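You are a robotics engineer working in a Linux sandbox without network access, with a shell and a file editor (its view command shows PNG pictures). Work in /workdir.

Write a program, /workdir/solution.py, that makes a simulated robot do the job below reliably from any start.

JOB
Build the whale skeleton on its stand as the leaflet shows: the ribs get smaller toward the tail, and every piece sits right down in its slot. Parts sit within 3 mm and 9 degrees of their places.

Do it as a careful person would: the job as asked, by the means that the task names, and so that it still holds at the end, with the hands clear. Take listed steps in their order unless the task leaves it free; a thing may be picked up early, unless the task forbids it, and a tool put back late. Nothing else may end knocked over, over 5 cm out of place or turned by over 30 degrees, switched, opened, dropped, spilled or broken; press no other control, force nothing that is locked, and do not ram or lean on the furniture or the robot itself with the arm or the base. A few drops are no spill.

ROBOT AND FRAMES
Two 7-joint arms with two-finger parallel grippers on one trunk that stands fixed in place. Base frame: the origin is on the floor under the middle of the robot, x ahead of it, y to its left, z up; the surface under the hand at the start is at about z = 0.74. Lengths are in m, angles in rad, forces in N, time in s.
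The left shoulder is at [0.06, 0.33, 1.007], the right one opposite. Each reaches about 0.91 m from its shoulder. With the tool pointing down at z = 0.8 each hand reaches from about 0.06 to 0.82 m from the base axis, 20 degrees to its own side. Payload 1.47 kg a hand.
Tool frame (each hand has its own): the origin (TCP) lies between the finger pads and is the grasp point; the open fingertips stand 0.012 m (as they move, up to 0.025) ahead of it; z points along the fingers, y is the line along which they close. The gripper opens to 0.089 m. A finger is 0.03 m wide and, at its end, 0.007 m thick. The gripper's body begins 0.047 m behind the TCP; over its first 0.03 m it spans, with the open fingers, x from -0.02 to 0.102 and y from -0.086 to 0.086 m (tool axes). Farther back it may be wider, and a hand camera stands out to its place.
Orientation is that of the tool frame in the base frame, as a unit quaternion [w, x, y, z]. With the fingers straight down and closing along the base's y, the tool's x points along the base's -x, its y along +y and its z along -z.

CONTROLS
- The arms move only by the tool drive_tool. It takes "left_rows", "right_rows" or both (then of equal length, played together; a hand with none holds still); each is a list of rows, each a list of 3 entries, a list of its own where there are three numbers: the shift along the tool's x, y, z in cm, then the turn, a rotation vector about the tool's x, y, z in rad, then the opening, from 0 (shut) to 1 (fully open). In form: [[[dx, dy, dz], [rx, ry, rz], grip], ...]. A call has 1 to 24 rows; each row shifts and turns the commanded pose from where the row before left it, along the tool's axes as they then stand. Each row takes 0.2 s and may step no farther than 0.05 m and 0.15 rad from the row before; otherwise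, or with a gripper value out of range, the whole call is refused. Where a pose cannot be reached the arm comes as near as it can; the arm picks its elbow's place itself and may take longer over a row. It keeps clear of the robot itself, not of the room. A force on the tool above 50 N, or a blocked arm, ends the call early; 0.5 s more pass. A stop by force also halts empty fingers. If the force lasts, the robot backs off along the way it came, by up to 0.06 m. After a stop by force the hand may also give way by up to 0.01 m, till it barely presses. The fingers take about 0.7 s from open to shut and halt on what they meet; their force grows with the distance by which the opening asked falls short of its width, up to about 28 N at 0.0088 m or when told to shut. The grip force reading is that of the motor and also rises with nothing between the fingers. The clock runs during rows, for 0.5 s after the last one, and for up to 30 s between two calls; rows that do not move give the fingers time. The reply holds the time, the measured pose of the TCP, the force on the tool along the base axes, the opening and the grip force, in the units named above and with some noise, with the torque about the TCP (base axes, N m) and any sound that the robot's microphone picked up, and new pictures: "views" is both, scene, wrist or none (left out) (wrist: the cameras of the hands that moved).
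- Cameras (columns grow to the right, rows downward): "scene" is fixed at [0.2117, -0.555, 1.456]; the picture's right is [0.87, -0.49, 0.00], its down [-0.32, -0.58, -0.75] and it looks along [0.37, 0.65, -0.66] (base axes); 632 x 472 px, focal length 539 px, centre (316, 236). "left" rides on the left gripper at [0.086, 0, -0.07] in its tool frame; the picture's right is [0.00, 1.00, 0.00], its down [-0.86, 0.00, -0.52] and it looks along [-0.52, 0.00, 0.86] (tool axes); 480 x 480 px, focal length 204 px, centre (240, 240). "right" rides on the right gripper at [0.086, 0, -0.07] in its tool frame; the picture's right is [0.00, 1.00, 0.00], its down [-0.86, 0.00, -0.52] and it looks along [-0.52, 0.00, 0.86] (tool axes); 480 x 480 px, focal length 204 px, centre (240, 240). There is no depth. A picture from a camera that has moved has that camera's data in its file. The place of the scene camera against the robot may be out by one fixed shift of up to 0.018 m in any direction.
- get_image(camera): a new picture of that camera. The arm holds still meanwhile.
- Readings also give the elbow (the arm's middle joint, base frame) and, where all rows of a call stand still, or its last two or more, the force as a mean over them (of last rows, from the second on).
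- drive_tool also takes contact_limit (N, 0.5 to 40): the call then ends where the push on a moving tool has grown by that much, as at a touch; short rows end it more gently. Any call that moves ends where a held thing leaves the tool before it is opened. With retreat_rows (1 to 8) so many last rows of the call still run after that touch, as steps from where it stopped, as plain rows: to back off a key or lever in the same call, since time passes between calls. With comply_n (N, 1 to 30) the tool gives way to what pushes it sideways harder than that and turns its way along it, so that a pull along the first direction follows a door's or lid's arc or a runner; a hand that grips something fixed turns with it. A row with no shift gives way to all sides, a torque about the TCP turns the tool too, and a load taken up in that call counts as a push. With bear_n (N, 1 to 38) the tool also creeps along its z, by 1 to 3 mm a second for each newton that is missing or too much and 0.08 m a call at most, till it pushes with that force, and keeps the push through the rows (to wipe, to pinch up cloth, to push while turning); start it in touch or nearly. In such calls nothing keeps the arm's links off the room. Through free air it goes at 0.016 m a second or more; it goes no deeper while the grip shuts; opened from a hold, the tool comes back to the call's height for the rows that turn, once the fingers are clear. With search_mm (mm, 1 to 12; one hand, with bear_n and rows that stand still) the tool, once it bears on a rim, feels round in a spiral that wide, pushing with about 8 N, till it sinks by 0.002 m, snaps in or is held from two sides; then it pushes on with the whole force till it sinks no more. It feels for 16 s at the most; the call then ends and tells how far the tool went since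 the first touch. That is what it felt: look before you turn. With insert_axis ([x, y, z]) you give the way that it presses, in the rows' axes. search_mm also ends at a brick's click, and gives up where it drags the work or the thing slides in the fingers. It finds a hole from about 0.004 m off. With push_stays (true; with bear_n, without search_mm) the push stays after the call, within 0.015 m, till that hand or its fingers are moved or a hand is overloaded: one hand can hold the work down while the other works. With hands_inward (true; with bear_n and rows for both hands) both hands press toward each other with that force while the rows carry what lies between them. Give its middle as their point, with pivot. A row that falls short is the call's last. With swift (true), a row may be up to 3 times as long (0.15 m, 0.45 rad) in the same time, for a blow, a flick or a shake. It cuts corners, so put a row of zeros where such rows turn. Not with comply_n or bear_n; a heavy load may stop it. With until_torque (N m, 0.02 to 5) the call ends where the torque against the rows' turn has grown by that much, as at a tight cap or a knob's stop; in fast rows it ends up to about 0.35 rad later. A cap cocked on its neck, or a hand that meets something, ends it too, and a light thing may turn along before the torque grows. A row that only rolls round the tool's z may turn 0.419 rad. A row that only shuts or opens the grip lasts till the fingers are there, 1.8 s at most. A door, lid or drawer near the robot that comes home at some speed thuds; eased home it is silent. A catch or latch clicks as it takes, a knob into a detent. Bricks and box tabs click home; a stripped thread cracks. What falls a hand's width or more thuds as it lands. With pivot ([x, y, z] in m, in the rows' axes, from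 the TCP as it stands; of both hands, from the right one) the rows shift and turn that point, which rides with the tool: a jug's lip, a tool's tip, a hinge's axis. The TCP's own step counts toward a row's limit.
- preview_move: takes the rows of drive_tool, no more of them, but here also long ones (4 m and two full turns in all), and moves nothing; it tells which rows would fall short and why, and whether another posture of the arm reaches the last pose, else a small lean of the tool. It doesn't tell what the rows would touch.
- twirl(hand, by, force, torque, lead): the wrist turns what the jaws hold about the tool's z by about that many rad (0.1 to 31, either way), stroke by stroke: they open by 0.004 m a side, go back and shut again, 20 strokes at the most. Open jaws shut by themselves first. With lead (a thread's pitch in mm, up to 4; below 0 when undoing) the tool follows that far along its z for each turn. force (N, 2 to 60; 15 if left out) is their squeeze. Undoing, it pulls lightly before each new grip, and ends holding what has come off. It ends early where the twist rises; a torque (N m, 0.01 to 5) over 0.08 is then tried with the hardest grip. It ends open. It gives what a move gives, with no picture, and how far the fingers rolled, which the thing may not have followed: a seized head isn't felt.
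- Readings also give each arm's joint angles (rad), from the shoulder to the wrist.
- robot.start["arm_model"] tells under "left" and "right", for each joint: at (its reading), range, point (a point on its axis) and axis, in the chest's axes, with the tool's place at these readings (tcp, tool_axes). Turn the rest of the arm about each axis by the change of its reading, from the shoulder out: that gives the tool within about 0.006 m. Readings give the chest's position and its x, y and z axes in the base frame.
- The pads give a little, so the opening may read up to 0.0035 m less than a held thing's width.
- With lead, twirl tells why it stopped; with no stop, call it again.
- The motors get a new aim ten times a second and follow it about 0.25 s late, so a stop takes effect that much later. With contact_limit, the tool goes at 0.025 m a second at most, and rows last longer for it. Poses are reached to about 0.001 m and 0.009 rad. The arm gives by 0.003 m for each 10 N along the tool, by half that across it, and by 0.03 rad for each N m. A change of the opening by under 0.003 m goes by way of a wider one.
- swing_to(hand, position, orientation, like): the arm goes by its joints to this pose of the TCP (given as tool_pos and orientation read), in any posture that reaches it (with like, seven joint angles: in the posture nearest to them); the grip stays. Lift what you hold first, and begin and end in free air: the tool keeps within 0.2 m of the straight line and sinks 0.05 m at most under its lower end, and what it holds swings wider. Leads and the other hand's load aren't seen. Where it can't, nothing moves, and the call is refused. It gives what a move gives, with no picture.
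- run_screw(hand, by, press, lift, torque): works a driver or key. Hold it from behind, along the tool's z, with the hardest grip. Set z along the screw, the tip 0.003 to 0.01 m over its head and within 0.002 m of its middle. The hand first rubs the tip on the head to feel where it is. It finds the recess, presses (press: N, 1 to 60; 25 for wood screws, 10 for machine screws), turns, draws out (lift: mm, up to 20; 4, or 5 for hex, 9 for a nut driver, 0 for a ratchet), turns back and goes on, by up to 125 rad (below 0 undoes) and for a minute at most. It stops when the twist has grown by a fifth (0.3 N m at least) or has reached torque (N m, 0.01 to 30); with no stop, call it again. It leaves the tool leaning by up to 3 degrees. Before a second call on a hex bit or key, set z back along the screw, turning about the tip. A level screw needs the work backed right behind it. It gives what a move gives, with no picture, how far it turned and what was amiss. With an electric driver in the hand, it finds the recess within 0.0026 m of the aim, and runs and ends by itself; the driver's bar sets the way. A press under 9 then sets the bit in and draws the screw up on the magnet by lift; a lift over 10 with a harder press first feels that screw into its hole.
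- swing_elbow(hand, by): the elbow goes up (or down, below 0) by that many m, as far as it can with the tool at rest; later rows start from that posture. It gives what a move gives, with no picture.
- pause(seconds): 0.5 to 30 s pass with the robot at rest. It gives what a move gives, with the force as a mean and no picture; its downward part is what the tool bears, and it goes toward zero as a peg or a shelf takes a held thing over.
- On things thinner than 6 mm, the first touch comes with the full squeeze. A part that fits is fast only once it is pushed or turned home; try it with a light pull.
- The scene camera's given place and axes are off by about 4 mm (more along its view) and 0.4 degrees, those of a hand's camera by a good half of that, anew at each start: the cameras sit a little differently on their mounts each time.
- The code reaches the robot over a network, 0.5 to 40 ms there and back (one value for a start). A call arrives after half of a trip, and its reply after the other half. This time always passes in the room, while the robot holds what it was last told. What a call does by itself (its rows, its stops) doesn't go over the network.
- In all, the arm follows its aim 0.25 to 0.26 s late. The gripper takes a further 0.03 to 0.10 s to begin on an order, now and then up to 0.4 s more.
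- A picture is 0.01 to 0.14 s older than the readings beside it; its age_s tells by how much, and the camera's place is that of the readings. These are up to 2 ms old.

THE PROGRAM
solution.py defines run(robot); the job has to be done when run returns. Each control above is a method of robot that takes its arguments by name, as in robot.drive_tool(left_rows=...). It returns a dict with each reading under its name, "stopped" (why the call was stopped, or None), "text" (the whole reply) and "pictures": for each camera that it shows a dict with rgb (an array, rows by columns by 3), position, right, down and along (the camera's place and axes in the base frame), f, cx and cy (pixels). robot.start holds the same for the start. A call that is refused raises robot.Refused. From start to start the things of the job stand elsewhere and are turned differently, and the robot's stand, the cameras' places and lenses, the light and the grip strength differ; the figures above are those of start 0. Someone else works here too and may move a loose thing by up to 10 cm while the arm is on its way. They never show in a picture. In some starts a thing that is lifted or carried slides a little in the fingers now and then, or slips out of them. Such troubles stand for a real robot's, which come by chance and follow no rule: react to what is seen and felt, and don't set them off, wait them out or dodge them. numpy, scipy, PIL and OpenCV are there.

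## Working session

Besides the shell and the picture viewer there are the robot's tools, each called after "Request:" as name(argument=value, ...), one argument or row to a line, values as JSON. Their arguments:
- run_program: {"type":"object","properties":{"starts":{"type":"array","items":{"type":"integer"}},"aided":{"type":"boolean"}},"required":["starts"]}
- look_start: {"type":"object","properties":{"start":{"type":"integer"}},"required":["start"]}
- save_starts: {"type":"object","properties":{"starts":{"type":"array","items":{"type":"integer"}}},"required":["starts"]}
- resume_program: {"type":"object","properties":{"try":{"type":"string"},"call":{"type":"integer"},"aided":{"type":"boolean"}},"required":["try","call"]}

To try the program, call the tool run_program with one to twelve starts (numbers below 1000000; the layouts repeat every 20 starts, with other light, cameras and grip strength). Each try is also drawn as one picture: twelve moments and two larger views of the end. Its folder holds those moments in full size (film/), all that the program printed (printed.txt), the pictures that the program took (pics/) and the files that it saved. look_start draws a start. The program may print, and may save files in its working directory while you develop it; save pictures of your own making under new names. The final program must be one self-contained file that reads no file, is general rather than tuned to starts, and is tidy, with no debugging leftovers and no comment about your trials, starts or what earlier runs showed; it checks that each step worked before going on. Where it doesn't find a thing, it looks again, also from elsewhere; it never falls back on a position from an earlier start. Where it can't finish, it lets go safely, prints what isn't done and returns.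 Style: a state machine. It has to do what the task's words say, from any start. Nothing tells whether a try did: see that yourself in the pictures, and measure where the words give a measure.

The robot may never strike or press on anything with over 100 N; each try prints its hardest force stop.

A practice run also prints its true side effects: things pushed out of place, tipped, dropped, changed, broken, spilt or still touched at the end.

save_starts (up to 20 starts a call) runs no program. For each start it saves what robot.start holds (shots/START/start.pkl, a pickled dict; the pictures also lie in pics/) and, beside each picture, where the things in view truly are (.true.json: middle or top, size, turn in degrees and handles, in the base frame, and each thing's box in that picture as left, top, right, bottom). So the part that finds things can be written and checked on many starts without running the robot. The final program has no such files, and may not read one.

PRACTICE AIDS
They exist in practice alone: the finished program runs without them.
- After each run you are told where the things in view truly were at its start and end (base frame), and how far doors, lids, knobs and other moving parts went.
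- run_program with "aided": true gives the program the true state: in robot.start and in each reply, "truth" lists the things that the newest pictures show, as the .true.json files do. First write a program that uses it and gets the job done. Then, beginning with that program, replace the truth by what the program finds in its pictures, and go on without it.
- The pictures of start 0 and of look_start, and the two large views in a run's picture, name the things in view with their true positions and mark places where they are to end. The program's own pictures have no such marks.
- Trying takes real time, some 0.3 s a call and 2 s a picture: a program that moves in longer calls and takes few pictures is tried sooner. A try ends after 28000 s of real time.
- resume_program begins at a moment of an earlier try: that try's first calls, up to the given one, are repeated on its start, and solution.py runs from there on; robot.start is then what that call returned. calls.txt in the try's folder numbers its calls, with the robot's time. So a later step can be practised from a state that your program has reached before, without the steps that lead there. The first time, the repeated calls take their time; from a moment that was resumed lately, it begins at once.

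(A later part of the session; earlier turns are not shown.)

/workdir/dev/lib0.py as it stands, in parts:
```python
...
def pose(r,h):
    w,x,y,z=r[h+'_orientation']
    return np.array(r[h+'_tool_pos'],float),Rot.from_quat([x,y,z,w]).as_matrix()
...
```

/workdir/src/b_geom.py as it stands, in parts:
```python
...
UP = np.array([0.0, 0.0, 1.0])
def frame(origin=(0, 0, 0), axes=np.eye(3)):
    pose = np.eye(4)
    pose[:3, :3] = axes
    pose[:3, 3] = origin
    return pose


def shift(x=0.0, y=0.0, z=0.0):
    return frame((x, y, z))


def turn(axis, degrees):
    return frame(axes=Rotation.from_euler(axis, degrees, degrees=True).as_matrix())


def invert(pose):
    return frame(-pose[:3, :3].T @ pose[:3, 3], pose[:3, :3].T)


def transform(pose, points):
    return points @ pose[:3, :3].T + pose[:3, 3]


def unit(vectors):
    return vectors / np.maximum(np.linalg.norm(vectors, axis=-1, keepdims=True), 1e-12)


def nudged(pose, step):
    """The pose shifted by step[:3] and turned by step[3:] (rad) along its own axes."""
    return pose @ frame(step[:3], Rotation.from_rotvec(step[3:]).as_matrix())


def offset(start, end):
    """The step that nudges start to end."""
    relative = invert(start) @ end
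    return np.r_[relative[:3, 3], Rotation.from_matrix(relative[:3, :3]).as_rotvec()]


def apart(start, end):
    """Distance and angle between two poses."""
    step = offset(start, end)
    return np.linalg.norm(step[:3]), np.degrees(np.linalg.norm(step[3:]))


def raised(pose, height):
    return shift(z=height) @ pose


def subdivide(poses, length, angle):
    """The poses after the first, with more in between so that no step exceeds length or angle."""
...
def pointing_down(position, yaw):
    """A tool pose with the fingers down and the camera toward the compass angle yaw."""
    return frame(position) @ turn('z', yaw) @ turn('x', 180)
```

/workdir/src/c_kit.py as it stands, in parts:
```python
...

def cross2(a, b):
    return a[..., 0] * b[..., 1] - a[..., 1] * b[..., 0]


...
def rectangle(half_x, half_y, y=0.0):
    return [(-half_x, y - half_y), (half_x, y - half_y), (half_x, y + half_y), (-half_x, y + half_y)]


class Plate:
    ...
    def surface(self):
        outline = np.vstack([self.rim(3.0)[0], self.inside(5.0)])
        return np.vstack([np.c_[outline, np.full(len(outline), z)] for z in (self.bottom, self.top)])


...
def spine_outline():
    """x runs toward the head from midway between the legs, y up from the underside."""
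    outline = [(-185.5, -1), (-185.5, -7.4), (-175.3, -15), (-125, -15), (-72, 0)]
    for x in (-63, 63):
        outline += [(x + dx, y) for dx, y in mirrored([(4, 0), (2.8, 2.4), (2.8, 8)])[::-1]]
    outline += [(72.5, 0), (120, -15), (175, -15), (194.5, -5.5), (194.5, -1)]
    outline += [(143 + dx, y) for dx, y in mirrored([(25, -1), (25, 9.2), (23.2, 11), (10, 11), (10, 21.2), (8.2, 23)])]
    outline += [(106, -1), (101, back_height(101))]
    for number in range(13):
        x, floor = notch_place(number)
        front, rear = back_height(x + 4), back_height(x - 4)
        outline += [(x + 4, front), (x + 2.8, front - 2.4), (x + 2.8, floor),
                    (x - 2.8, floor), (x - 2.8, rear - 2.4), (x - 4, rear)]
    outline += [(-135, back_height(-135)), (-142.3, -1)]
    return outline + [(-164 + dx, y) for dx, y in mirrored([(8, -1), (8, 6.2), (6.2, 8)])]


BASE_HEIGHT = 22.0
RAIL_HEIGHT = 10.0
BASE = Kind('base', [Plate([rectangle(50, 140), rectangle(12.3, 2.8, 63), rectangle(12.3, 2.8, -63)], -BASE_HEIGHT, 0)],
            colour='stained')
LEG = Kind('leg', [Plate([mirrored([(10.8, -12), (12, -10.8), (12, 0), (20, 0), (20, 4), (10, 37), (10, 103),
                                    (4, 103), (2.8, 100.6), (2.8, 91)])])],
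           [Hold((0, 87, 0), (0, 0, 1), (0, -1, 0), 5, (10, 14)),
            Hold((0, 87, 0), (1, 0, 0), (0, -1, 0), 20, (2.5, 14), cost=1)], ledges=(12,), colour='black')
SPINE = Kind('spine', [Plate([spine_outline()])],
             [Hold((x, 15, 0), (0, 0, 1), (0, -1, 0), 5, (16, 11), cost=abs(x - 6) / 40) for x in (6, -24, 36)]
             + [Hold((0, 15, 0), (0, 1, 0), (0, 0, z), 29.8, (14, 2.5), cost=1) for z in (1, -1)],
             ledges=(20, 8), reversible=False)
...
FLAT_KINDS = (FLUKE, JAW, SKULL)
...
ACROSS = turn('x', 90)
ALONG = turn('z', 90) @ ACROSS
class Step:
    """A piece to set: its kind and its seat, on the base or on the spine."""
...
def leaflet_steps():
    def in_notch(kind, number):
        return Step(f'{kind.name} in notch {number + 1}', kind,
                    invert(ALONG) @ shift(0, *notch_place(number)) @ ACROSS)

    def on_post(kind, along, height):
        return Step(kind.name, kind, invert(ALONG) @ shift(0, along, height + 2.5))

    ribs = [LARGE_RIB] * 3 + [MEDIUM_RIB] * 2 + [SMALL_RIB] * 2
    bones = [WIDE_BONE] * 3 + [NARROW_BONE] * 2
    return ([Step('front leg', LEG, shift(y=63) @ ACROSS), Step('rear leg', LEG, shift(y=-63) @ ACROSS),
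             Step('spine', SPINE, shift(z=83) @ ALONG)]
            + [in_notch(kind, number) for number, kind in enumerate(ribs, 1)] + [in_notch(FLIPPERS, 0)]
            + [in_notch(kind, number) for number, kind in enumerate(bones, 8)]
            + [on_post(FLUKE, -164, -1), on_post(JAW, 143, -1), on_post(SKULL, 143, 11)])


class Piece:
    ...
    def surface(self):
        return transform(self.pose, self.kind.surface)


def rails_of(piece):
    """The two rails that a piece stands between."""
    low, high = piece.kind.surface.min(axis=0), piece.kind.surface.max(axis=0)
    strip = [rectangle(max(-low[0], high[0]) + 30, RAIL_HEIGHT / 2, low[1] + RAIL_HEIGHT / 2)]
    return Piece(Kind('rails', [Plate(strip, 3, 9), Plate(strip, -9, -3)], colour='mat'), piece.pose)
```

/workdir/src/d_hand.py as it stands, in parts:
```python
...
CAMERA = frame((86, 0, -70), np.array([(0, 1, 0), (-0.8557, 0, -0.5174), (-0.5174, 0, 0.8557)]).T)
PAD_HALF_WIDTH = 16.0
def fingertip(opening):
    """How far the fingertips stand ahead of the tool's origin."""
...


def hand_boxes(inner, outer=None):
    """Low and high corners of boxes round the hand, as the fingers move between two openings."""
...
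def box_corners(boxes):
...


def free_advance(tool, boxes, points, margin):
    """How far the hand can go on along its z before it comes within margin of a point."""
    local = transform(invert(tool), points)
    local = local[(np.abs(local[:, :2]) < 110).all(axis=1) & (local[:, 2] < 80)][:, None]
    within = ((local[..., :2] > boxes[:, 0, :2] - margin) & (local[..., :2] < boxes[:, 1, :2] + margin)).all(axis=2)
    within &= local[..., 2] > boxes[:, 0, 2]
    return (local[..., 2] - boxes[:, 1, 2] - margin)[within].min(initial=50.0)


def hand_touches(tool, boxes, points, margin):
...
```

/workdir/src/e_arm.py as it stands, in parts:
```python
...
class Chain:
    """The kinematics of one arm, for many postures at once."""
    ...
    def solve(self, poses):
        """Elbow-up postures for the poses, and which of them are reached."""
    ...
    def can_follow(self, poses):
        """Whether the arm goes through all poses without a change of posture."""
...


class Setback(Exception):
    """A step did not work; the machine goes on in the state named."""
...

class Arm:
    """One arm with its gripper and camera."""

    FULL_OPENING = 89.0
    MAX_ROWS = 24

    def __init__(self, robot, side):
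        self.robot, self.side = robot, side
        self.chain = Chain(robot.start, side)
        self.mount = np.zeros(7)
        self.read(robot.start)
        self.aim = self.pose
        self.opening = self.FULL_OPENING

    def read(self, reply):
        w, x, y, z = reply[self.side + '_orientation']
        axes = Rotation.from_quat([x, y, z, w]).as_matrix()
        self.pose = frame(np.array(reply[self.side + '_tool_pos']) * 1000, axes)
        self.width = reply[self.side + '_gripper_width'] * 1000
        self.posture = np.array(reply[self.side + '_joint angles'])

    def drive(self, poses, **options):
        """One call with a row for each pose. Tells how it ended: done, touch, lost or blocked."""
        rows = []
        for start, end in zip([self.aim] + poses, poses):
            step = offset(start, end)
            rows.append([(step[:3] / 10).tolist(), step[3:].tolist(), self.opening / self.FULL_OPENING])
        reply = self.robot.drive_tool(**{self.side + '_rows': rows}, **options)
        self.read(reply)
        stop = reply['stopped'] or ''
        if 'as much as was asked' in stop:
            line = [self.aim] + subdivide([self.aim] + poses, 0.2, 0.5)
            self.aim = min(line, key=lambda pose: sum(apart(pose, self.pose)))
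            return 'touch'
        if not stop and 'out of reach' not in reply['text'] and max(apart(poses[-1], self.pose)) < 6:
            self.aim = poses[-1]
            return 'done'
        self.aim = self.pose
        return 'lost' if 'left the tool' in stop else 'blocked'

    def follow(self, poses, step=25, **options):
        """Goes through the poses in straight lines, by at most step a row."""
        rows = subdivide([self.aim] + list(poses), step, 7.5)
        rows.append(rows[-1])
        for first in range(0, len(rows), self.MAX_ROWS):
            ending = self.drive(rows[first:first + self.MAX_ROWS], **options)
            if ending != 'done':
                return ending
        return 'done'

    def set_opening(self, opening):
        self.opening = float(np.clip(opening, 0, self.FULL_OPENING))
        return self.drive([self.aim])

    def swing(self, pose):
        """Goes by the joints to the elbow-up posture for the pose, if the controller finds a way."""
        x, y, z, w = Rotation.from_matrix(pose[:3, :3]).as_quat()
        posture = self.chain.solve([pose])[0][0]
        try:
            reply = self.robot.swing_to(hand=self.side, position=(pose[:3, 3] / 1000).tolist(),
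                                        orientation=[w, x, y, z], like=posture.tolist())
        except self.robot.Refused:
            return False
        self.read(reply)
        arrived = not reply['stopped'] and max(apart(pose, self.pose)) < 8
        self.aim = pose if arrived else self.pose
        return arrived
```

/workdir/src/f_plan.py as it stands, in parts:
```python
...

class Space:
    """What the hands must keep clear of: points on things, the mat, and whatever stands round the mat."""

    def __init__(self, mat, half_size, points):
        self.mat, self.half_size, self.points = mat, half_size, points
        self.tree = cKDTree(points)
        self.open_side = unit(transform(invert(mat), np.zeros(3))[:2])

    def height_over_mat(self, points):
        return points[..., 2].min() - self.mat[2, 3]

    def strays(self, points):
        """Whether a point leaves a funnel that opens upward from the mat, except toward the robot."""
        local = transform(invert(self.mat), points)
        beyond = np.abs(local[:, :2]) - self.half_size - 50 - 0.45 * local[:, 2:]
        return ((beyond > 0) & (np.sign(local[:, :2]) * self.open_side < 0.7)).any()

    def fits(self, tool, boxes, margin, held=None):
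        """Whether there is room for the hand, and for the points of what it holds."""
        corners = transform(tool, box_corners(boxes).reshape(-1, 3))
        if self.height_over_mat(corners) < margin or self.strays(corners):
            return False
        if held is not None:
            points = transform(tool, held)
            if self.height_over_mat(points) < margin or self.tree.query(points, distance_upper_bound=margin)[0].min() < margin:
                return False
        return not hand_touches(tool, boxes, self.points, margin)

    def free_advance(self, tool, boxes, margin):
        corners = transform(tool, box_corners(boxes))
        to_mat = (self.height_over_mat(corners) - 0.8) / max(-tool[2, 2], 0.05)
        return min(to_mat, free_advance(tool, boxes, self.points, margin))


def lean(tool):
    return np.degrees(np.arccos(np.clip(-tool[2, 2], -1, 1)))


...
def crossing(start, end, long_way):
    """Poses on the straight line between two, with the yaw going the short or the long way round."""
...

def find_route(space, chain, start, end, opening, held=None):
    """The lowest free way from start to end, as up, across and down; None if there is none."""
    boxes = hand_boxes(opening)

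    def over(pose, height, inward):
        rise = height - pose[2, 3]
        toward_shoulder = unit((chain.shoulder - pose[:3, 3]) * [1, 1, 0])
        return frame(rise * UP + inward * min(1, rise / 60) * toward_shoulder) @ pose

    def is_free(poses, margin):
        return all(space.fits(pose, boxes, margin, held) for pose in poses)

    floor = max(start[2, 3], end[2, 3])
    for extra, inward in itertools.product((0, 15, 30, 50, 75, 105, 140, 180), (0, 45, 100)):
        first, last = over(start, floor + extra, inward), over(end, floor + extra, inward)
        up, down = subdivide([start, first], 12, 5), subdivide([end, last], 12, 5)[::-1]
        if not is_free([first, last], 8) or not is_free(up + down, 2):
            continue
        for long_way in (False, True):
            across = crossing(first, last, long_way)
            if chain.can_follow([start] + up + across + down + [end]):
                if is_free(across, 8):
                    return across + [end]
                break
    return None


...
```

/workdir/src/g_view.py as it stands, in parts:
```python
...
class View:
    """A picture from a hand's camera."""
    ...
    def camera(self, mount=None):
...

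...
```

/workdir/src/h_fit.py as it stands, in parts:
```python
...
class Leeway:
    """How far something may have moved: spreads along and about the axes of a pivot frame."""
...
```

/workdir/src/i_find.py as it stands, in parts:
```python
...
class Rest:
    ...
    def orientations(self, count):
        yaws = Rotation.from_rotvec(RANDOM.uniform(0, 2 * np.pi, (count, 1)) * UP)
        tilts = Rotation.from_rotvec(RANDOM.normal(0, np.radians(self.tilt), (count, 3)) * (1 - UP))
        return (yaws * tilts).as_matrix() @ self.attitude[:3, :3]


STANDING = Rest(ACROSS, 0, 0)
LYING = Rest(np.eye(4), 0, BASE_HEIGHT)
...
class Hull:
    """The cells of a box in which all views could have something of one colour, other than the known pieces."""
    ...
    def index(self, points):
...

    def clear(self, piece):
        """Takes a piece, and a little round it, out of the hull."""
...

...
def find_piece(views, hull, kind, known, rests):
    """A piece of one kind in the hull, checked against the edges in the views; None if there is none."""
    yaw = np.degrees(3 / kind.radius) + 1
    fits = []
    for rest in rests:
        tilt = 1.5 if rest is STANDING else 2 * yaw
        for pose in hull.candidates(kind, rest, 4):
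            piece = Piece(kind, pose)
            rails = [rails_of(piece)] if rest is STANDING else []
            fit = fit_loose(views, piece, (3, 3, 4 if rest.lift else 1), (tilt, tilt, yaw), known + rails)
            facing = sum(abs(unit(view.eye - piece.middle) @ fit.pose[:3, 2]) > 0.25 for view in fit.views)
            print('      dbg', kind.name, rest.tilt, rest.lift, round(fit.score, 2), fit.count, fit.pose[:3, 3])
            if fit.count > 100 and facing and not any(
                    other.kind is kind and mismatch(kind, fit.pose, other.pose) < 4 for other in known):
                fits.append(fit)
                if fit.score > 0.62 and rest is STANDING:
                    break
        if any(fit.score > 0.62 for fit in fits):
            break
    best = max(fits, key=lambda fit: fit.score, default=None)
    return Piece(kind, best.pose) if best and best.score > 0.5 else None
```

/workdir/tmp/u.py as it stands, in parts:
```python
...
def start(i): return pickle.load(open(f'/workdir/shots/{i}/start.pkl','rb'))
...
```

```bash
cd /workdir; python3 - <<'E'
p='/workdir/src/e_arm.py';s=open(p).read()
s=s[:s.index('class Arm:')]+'''class Arm:
    """One arm with its gripper and camera."""

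    FULL_OPENING = 89.0
    MAX_ROWS = 24

    def __init__(self, robot, side):
        self.robot, self.side = robot, side
        self.sign = 1 if side == 'left' else -1
        self.chain = Chain(robot.start, side)
        self.home = pointing_down((350, self.sign * 530, 1060), 0)
        self.mount = np.zeros(7)  # the camera's shift, turn and change of focal length
        self.mat_tone = None      # how the camera shows the mat
        self.grasp = None         # how it holds a piece
        self.read(robot.start)
        self.aim = self.pose
        self.opening = self.FULL_OPENING

    def read(self, reply):
        w, x, y, z = reply[self.side + '_orientation']
        axes = Rotation.from_quat([x, y, z, w]).as_matrix()
        self.pose = frame(np.array(reply[self.side + '_tool_pos']) * 1000, axes)
        self.width = reply[self.side + '_gripper_width'] * 1000
        self.posture = np.array(reply[self.side + '_joint angles'])

    def look(self):
        return View(self, self.robot.get_image(camera=self.side)['pictures'][self.side])

    def send(self, poses, **options):
        steps = [offset(start, end) for start, end in zip([self.aim] + poses, poses)]
        rows = [[(step[:3] / 10).tolist(), step[3:].tolist(), self.opening / self.FULL_OPENING] for step in steps]
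        reply = self.robot.drive_tool(**{self.side + '_rows': rows}, **options)
        self.read(reply)
        if self.grasp and ('left the tool' in (reply['stopped'] or '') or self.width < self.grasp.width - 4):
            self.aim = self.pose
            raise Setback('dropped', 'the piece left the fingers')
        return reply

    def drive(self, poses, **options):
        """One call with a row for each pose. Tells whether it ended at a touch."""
        reply = self.send(poses, **options)
        if 'as much as was asked' in (reply['stopped'] or ''):
            line = [self.aim] + subdivide([self.aim] + poses, 0.2, 0.5)
            self.aim = min(line, key=lambda pose: sum(apart(pose, self.pose)))
            return True
        if reply['stopped'] or 'out of reach' in reply['text'] or max(apart(poses[-1], self.pose)) > 6:
            self.aim = self.pose
            raise Setback('blocked', reply['stopped'] or 'the arm fell short')
        self.aim = poses[-1]
        return False

    def follow(self, poses, step=25, **options):
        """Goes through the poses in straight lines, by at most step a row. Tells whether it ended at a touch."""
        rows = subdivide([self.aim] + list(poses) + [poses[-1]], step, 7.5)
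        return any(self.drive(rows[first:first + self.MAX_ROWS], **options) for first in range(0, len(rows), self.MAX_ROWS))

    def go_exactly(self, goal):
        """A short move, after which any error beyond the coarseness of the joints is steered out."""
        self.follow([goal], 12)
        for _ in range(2):
            distance, degrees = apart(goal, self.pose)
            if distance > 0.9 or degrees > 0.35:
                self.aim = nudged(goal, 0.75 * offset(goal, self.pose))
                self.follow([goal])

    def feel_for_slot(self):
        """Bears down on a rim and feels round till what the hand holds sinks in."""
        self.send([self.aim] * 2, bear_n=6, search_mm=3, insert_axis=(-self.aim[2, :3]).tolist())
        self.aim = self.pose

    def set_opening(self, opening):
        self.opening = float(np.clip(opening, 0, self.FULL_OPENING))
        self.drive([self.aim])

    def swing(self, pose):
        """Goes by the joints to the elbow-up posture for the pose. Tells whether the controller found a way."""
        x, y, z, w = Rotation.from_matrix(pose[:3, :3]).as_quat()
        posture = self.chain.solve([pose])[0][0]
        try:
            reply = self.robot.swing_to(hand=self.side, position=(pose[:3, 3] / 1000).tolist(),
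                                        orientation=[w, x, y, z], like=posture.tolist())
        except self.robot.Refused:
            return False
        self.read(reply)
        if reply['stopped'] or max(apart(pose, self.pose)) > 8:
            self.aim = self.pose
            raise Setback('blocked', reply['stopped'] or 'the swing fell short')
        self.aim = pose
        return True

'''
open(p,'w').write(s)

p='/workdir/src/f_plan.py';s=open(p).read()
a=s.index('class Space:');b=s.index('def lean(tool)')
s=s[:a]+'''class Space:
    """What the hands must keep clear of: points on things, a floor over the mat, and whatever stands round the mat."""

    def __init__(self, mat, points, floor):
        self.mat, self.points, self.floor = mat, points, floor
        self.top = max(floor, points[:, 2].max())
        self.tree = cKDTree(points)
        self.open_side = unit(transform(invert(mat.pose), np.zeros(3))[:2])

    def strays(self, points):
        """Whether a point leaves a funnel that opens upward from the mat, except toward the robot."""
        local = transform(invert(self.mat.pose), points)
        beyond = np.abs(local[:, :2]) - self.mat.half_size - 50 - 0.45 * local[:, 2:]
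        return ((beyond > 0) & (np.sign(local[:, :2]) * self.open_side < 0.7)).any()

    def fits(self, tool, boxes, margin, held=None):
        """Whether there is room for the hand, and for the points of what it holds."""
        corners = transform(tool, box_corners(boxes).reshape(-1, 3))
        if corners[:, 2].min() < self.floor + margin or self.strays(corners):
            return False
        if held is not None:
            points = transform(tool, held)
            if points[:, 2].min() < self.floor + margin or self.tree.query(points, distance_upper_bound=margin)[0].min() < margin:
                return False
        return not hand_touches(tool, boxes, self.points, margin)

    def free_advance(self, tool, boxes, margin):
        to_floor = (lowest_point(tool, boxes) - self.floor - 0.8) / max(-tool[2, 2], 0.05)
        return min(to_floor, free_advance(tool, boxes, self.points, margin))


'''+s[b:]
a=s.index('def find_route')
s=s[:a]+'''def drawn_up(chain, pose, rise, inward):
    """The pose raised, and drawn toward the shoulder so that the arm still reaches it."""
    toward_shoulder = unit((chain.shoulder - pose[:3, 3]) * (1 - UP))
    return frame(rise * UP + inward * min(1, rise / 60) * toward_shoulder) @ pose


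def find_route(space, chain, start, end, boxes, held=None):
    """The lowest free way from start to end, as up, across and down; None if there is none."""
    def is_free(poses, margin):
        return all(space.fits(pose, boxes, margin, held) for pose in poses)

    for extra, inward in itertools.product((0, 15, 30, 50, 75, 105, 140, 180), (0, 45, 100)):
        first, last = (drawn_up(chain, pose, max(start[2, 3], end[2, 3]) + extra - pose[2, 3], inward) for pose in (start, end))
        up, down = subdivide([start, first], 12, 5), subdivide([end, last], 12, 5)[::-1]
        if not is_free([first, last], 8) or not is_free(up + down, 1):
            continue
        for long_way in (False, True):
            across = crossing(first, last, long_way)
            if chain.can_follow([start] + up + across + down + [end]):
                if is_free(across, 8):
                    return [first] * 2 * (len(up) > 1) + across + [last] * 2 * (len(down) > 1) + [end]
                break
    return None


def find_climb(space, chain, pose, boxes):
    """The lowest pose over this one from which a swing is safe; None if the way up is not free."""
    rise = space.top + 60 - lowest_point(pose, boxes)
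    if rise <= 0:
        return pose
    for inward in (0, 45, 100, 160):
        way = subdivide([pose, drawn_up(chain, pose, rise, inward)], 12, 5)
        if chain.can_follow(way) and all(space.fits(station, boxes, 1) for station in way):
            return way[-1]
    return None


def travel(space, arm, goal):
    """Brings the hand to the goal and tells whether there was a way.

    An empty hand makes long moves by a swing, which also brings a drifted elbow back up.
    """
    def by_rows():
        route = find_route(space, arm.chain, arm.aim, goal, boxes, arm.grasp and arm.grasp.held())
        if route:
            arm.follow(route, 22 if arm.grasp else 35)
        return bool(route)

    def by_swing():
        first, last = (find_climb(space, arm.chain, pose, boxes) for pose in (arm.aim, goal))
        if first is None or last is None:
            return False
        if first is not arm.aim:
            arm.follow([first], 35)
        if not arm.swing(last):
            return False
        arm.follow([goal], 30)
        return True

    if arm.grasp:
        boxes = hand_boxes(arm.width)
        return by_rows()
    boxes = hand_boxes(*sorted((arm.width, arm.opening)))
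    distance, degrees = apart(arm.aim, goal)
    gentle = distance < 300 and degrees < 50 and np.abs(arm.chain.solve([goal])[0][0] - arm.posture)[[2, 4, 6]].max() < 0.9
    if gentle and abs(arm.posture[2]) < 0.35:
        return by_rows() or by_swing()
    return by_swing() or by_rows()


# ---------------------------------------------------------------- grasps

HOVER = 50.0  # back along the fingers, before a grasp
ABOVE = 12.0  # over the first possible touch, before a piece goes in
DROP = 2.5    # over its seat, where a piece is let go
EASE = 6.0    # how much wider than the piece the fingers open to let go


class Grasp:
    """A way to take a piece and to set it down: the tool's pose in the piece's frame, and the piece's goal."""

    def __init__(self, piece, width, opening, tool, goal, cost):
        self.piece, self.width, self.opening, self.tool, self.goal, self.cost = piece, width, opening, tool, goal, cost
        self.arm = None

    @property
    def take(self):
        return self.piece.pose @ self.tool

    @property
    def put(self):
        return self.goal @ self.tool

    def held(self):
        """Points of the piece in the tool's frame."""
        return transform(invert(self.tool), self.piece.kind.surface[::3])

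    def lifted(self, space):
        """The tool's pose once the piece is clear of what it rested on; None if it does not come clear."""
        poses = (raised(self.take, height) for height in range(20, 70, 8))
        return next((pose for pose in poses if space.fits(pose, hand_boxes(self.width), 3, self.held())), None)


def list_grasps(space, piece, goals):
    """All grasps that have room both where the piece is and at one of the goals."""
    grasps = []
    leans = (0, 15, -15, 30, -30, 45, -45, 60, -60, 75, -75, 90, -90)
    for hold, degrees, half_turn in itertools.product(piece.kind.holds, leans, (0, 180)):
        turned = hold.frame @ turn('y', degrees) @ turn('z', half_turn)
        if lean(piece.pose @ turned) > 70:
            continue
        patch = transform(invert(turned) @ hold.frame, hold.patch)
        squeezed = hand_boxes(hold.width + 1.5)
        releasing = hand_boxes(hold.width, hold.width + EASE)
        for aside, play in itertools.product(hold.aside + np.arange(-20, 13, 4), (14, 7)):
            tool = turned @ shift(-aside, 0, -fingertip(hold.width))
            on_pads = np.abs(patch[:, 0] + aside) < PAD_HALF_WIDTH - 1
            if on_pads.sum() < 14:
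                continue
            opening = hold.width + play
            advance = min(patch[:, 2].max() + (6 if piece.kind in FLAT_KINDS else 0.5),
                          free_advance(tool, squeezed[:14], piece.kind.surface, 0.1) + 1.0,
                          free_advance(tool, squeezed[14:], piece.kind.surface, 2.0),
                          space.free_advance(piece.pose @ tool, hand_boxes(hold.width, opening), 1.5))
            for goal in goals:
                if lean(goal @ tool) > 95:
                    continue
                reach = min(advance, space.free_advance(raised(goal @ tool, DROP), releasing, 1.0))
                area = np.sum(on_pads & (patch[:, 2] < reach))
                if area < 14 or reach < patch[:, 2].min() + 2.5:
                    continue
                cost = (hold.cost + np.log(len(patch) / area) + abs(aside - hold.aside) / 20 + (14 - play) / 20
                        + (lean(piece.pose @ tool) / 50) ** 2 + (lean(goal @ tool) / 50) ** 2
                        + 0.05 * max(0, patch[:, 2].max() + 6 - reach))
                grasps.append(Grasp(piece, hold.width, opening, tool @ shift(z=reach), goal, cost))
    return grasps


def choose_grasp(space, arms, grasps):
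    """The best of the grasps with which one arm can fetch the piece and bring it to its goal; None if there is none."""
    options = []
    for arm in arms if grasps else ():
        stations = np.array([[grasp.take, grasp.put, grasp.take @ shift(z=-HOVER),
                              raised(grasp.put, grasp.piece.kind.depth + 25)] for grasp in grasps])
        postures, reached = arm.chain.solve(stations.reshape(-1, 4, 4))
        postures = postures.reshape(-1, 4, 7)
        across = -arm.sign * stations[..., 1, 3].min(axis=1) if arm.sign > 0 else stations[..., 1, 3].max(axis=1)
        roll = np.abs(postures[:, 0, 6] - postures[:, 1, 6])
        strain = (0.1 * roll + 0.4 * np.maximum(0, roll - 2) + 0.3 * np.maximum(0, 1.0 - postures[..., 3]).sum(axis=1)
                  + np.maximum(0, across - 100) / 400)
        options += [(grasps[k].cost + strain[k], k, arm)
                    for k in np.flatnonzero(reached.reshape(-1, 4).all(axis=1) & (across < 290))]
    for _, k, arm in sorted(options, key=lambda option: option[0])[:30]:
        grasp = grasps[k]
        depth, releasing = grasp.piece.kind.depth, hand_boxes(grasp.width, grasp.width + EASE)
        lifted = grasp.lifted(space)
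        if (lifted is not None
                and find_climb(space, arm.chain, grasp.take @ shift(z=-HOVER), hand_boxes(grasp.opening)) is not None
                and all(space.fits(raised(grasp.put, height), releasing, 0.5) for height in np.arange(DROP, depth + 30, 8))
                and find_route(space, arm.chain, lifted, raised(grasp.put, depth + ABOVE), hand_boxes(grasp.width), grasp.held())):
            grasp.arm = arm
            return grasp
    return None


# ---------------------------------------------------------------- places to look from

CLEAR_SIGHT = np.array([-0.326, 0.0, 0.945])  # tool axes; the middle of what the fingers leave of the picture


def list_lookouts(space, arm, eye, target, pitches):
    """The best few tool poses that have the camera at eye and the target well in sight."""
    sight = unit(target - eye)
    poses = [pointing_down(eye, yaw) @ turn('y', pitch) @ shift(*-CAMERA[:3, 3])
             for yaw in range(0, 360, 15) for pitch in pitches]
    postures, reached = arm.chain.solve(poses)
    aside = np.degrees(np.arccos(np.clip([sight @ pose[:3, :3] @ CLEAR_SIGHT for pose in poses], -1, 1)))
    costs = ((aside / 15) ** 2 + (np.array([lean(pose) for pose in poses]) / 20) ** 2
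             + 0.25 * np.abs(postures[:, 6] - arm.posture[6]) + np.maximum(0, np.abs(postures[:, 6]) - 2.7))
    usable = (poses[k] for k in np.argsort(costs) if reached[k] and aside[k] < 28 and arm.sign * poses[k][1, 3] > -290
              and space.fits(poses[k], hand_boxes(arm.width), 10))
    return itertools.islice(usable, 3)


def look_from(space, arm, eye, target, pitches=(0, -15, 15, -30, 30)):
    """A list with the view from eye, or from as near to it as the arm comes; empty if it comes nowhere near."""
    for rise, inward in ((0, 0), (0, 45), (40, 45), (0, 100)):
        nearer = eye + rise * UP + inward * unit((arm.chain.shoulder - eye) * (1 - UP))
        if any(travel(space, arm, pose) for pose in list_lookouts(space, arm, nearer, target, pitches)):
            return [arm.look()]
    return []

'''
s=s.replace("across = -arm.sign * stations[..., 1, 3].min(axis=1) if arm.sign > 0 else stations[..., 1, 3].max(axis=1)","across = (-arm.sign * stations[..., 1, 3]).max(axis=1)")
open(p,'w').write(s)

p='/workdir/src/d_hand.py';s=open(p).read()
s=s.replace('''def free_advance(''','''def lowest_point(tool, boxes):
    return transform(tool, box_corners(boxes))[..., 2].min()


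def free_advance(''',1)
open(p,'w').write(s)
p='/workdir/src/i_find.py';s=open(p).read()
s=s.replace("""            print('      dbg', kind.name, rest.tilt, rest.lift, round(fit.score, 2), fit.count, fit.pose[:3, 3])
""","")
s=s.replace("""        return (yaws * tilts).as_matrix() @ self.attitude[:3, :3]""","""        flips = Rotation.from_rotvec(np.pi * RANDOM.integers(2, size=(count, 1)) * [0, 1, 0])
        return (yaws * tilts).as_matrix() @ self.attitude[:3, :3] @ flips.as_matrix()""")
open(p,'w').write(s)
E
cat > src/j_scene.py <<'E'

# ---------------------------------------------------------------- what is known of the table

class Scene:
    """The mat, the base, the racks, and the pieces that are not in a hand."""

    def __init__(self, mat, base):
        self.mat, self.base = mat, base
        self.pieces, self.racks = [], []
        self.unseen = 125.0  # how high over the mat things may stand that are not found yet

    def things(self):
        return [self.base, *self.pieces, *self.racks]

    def stand(self):
        """The base and all that is seated on it."""
        return [self.base] + [piece for piece in self.pieces if piece.step]

    def whale(self):
        """The spine and all that is seated on it."""
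        return [piece for piece in self.pieces if piece.step and piece.kind is not LEG]

    def space(self, without=None):
        points = np.vstack([thing.surface for thing in self.things() if thing is not without])
        return Space(self.mat, points, self.mat.pose[2, 3] + self.unseen)

    def seat(self, step):
        carrier = next(piece for piece in self.whale() if piece.kind is SPINE) if step.on_spine else self.base
        return carrier.pose @ step.seat

    def on_base(self, *point):
        return transform(self.base.pose, np.array(point, float))

    def on_mat(self, *point):
        return transform(self.mat.pose, np.array(point, float))

    def take_stock(self, views, kinds):
        """Finds the pieces in their racks, the largest first."""
        hulls = {colour: Hull(views, colour, self.mat, self.mat.pose, self.mat.half_size, self.unseen + 5, [self.base])
                 for colour in {kind.colour for kind in kinds}}
        for kind in sorted(kinds, key=lambda kind: -kind.radius):
            flat = kind in FLAT_KINDS
            piece = find_piece(views, hulls[kind.colour], kind, [self.base, *self.pieces], [LYING if flat else STANDING])
            if piece:
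                hulls[kind.colour].clear(piece)
                self.pieces.append(piece)
                self.racks += [] if flat else [rails_of(piece)]
                if kind is SPINE and piece.pose[:3, 0] @ self.base.pose[:3, 1] < 0:
                    self.base.pose = self.base.pose @ turn('z', 180)
        self.unseen = 0.0

    def fit_stand(self, views, near, shifts, yaw, hidden_by=()):
        """Fits the stand as a whole and, if it is seen, moves it there. Gives the motion, or None."""
        leeway = Leeway(frame(near, self.base.pose[:3, :3]), (*shifts, 0.1), (0.01, 0.01, yaw))
        fit = Fit(views, self.stand(), leeway, [*self.things(), *hidden_by])
        if fit.score < 0.25:
            return None
        self.move_stand(fit.motion)
        return fit.motion

    def move_stand(self, motion):
        for piece in self.stand():
            piece.pose = motion @ piece.pose

    def pitch(self, views, end, hidden_by=()):
        """By how many degrees the whale dips at its head (end 1) or its tail (end -1)."""
        pivot = self.base.pose @ shift(0, end * LEG_PLACE, LEG_HEIGHT)
        fit = Fit(views, self.whale(), Leeway(pivot, (0.5, 0.3, 0.2), (3, 0.3, 0.3)), [*self.things(), *hidden_by])
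        return -end * np.degrees(fit.deviation[3])

    def fit_seated(self, views, piece, slack=1):
        """Fits a piece round its seat."""
        pivot = frame(piece.pose[:3, 3], self.base.pose[:3, :3])
        turns = slack * min(1.5, 100 / piece.kind.radius) * np.ones(3)
        return Fit(views, [piece], Leeway(pivot, slack * np.array([0.7, 0.7, 3]), turns), self.things())

E
python3 - <<'E'
k='/workdir/src/c_kit.py';s=open(k).read()
s=s.replace("BASE_HEIGHT = 22.0\n","BASE_HEIGHT = 22.0\n").replace("for x in (-63, 63):","for x in (-LEG_PLACE, LEG_PLACE):")
s=s.replace("rectangle(12.3, 2.8, 63), rectangle(12.3, 2.8, -63)], -BASE_HEIGHT, 0)],\n            colour='stained')","rectangle(12.3, 2.8, LEG_PLACE), rectangle(12.3, 2.8, -LEG_PLACE)],\n                           -BASE_HEIGHT, 0)], colour='stained')")
s=s.replace("shift(y=63) @ ACROSS), Step('rear leg', LEG, shift(y=-63) @ ACROSS),\n             Step('spine', SPINE, shift(z=83) @ ALONG)]","shift(y=LEG_PLACE) @ ACROSS), Step('rear leg', LEG, shift(y=-LEG_PLACE) @ ACROSS),\n             Step('spine', SPINE, shift(z=LEG_HEIGHT - 8) @ ALONG)]")
s=s.replace("BASE_HEIGHT = 22.0\nRAIL_HEIGHT = 10.0\n","")
s=s.replace("def cross2(a, b):","""BASE_HEIGHT = 22.0
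RAIL_HEIGHT = 10.0
LEG_PLACE = 63.0   # from the middle of the base
LEG_HEIGHT = 91.0  # from the top of the base to where the spine rests


def cross2(a, b):""",1)
open(k,'w').write(s)
E
grep -n "LEG_PLACE\|LEG_HEIGHT" src/c_kit.py
```

```text
6:LEG_PLACE = 63.0   # from the middle of the base
7:LEG_HEIGHT = 91.0  # from the top of the base to where the spine rests
141:    for x in (-LEG_PLACE, LEG_PLACE):
155:BASE = Kind('base', [Plate([rectangle(50, 140), rectangle(12.3, 2.8, LEG_PLACE), rectangle(12.3, 2.8, -LEG_PLACE)],
212:    return ([Step('front leg', LEG, shift(y=LEG_PLACE) @ ACROSS), Step('rear leg', LEG, shift(y=-LEG_PLACE) @ ACROSS),
213:             Step('spine', SPINE, shift(z=LEG_HEIGHT - 8) @ ALONG)]
```

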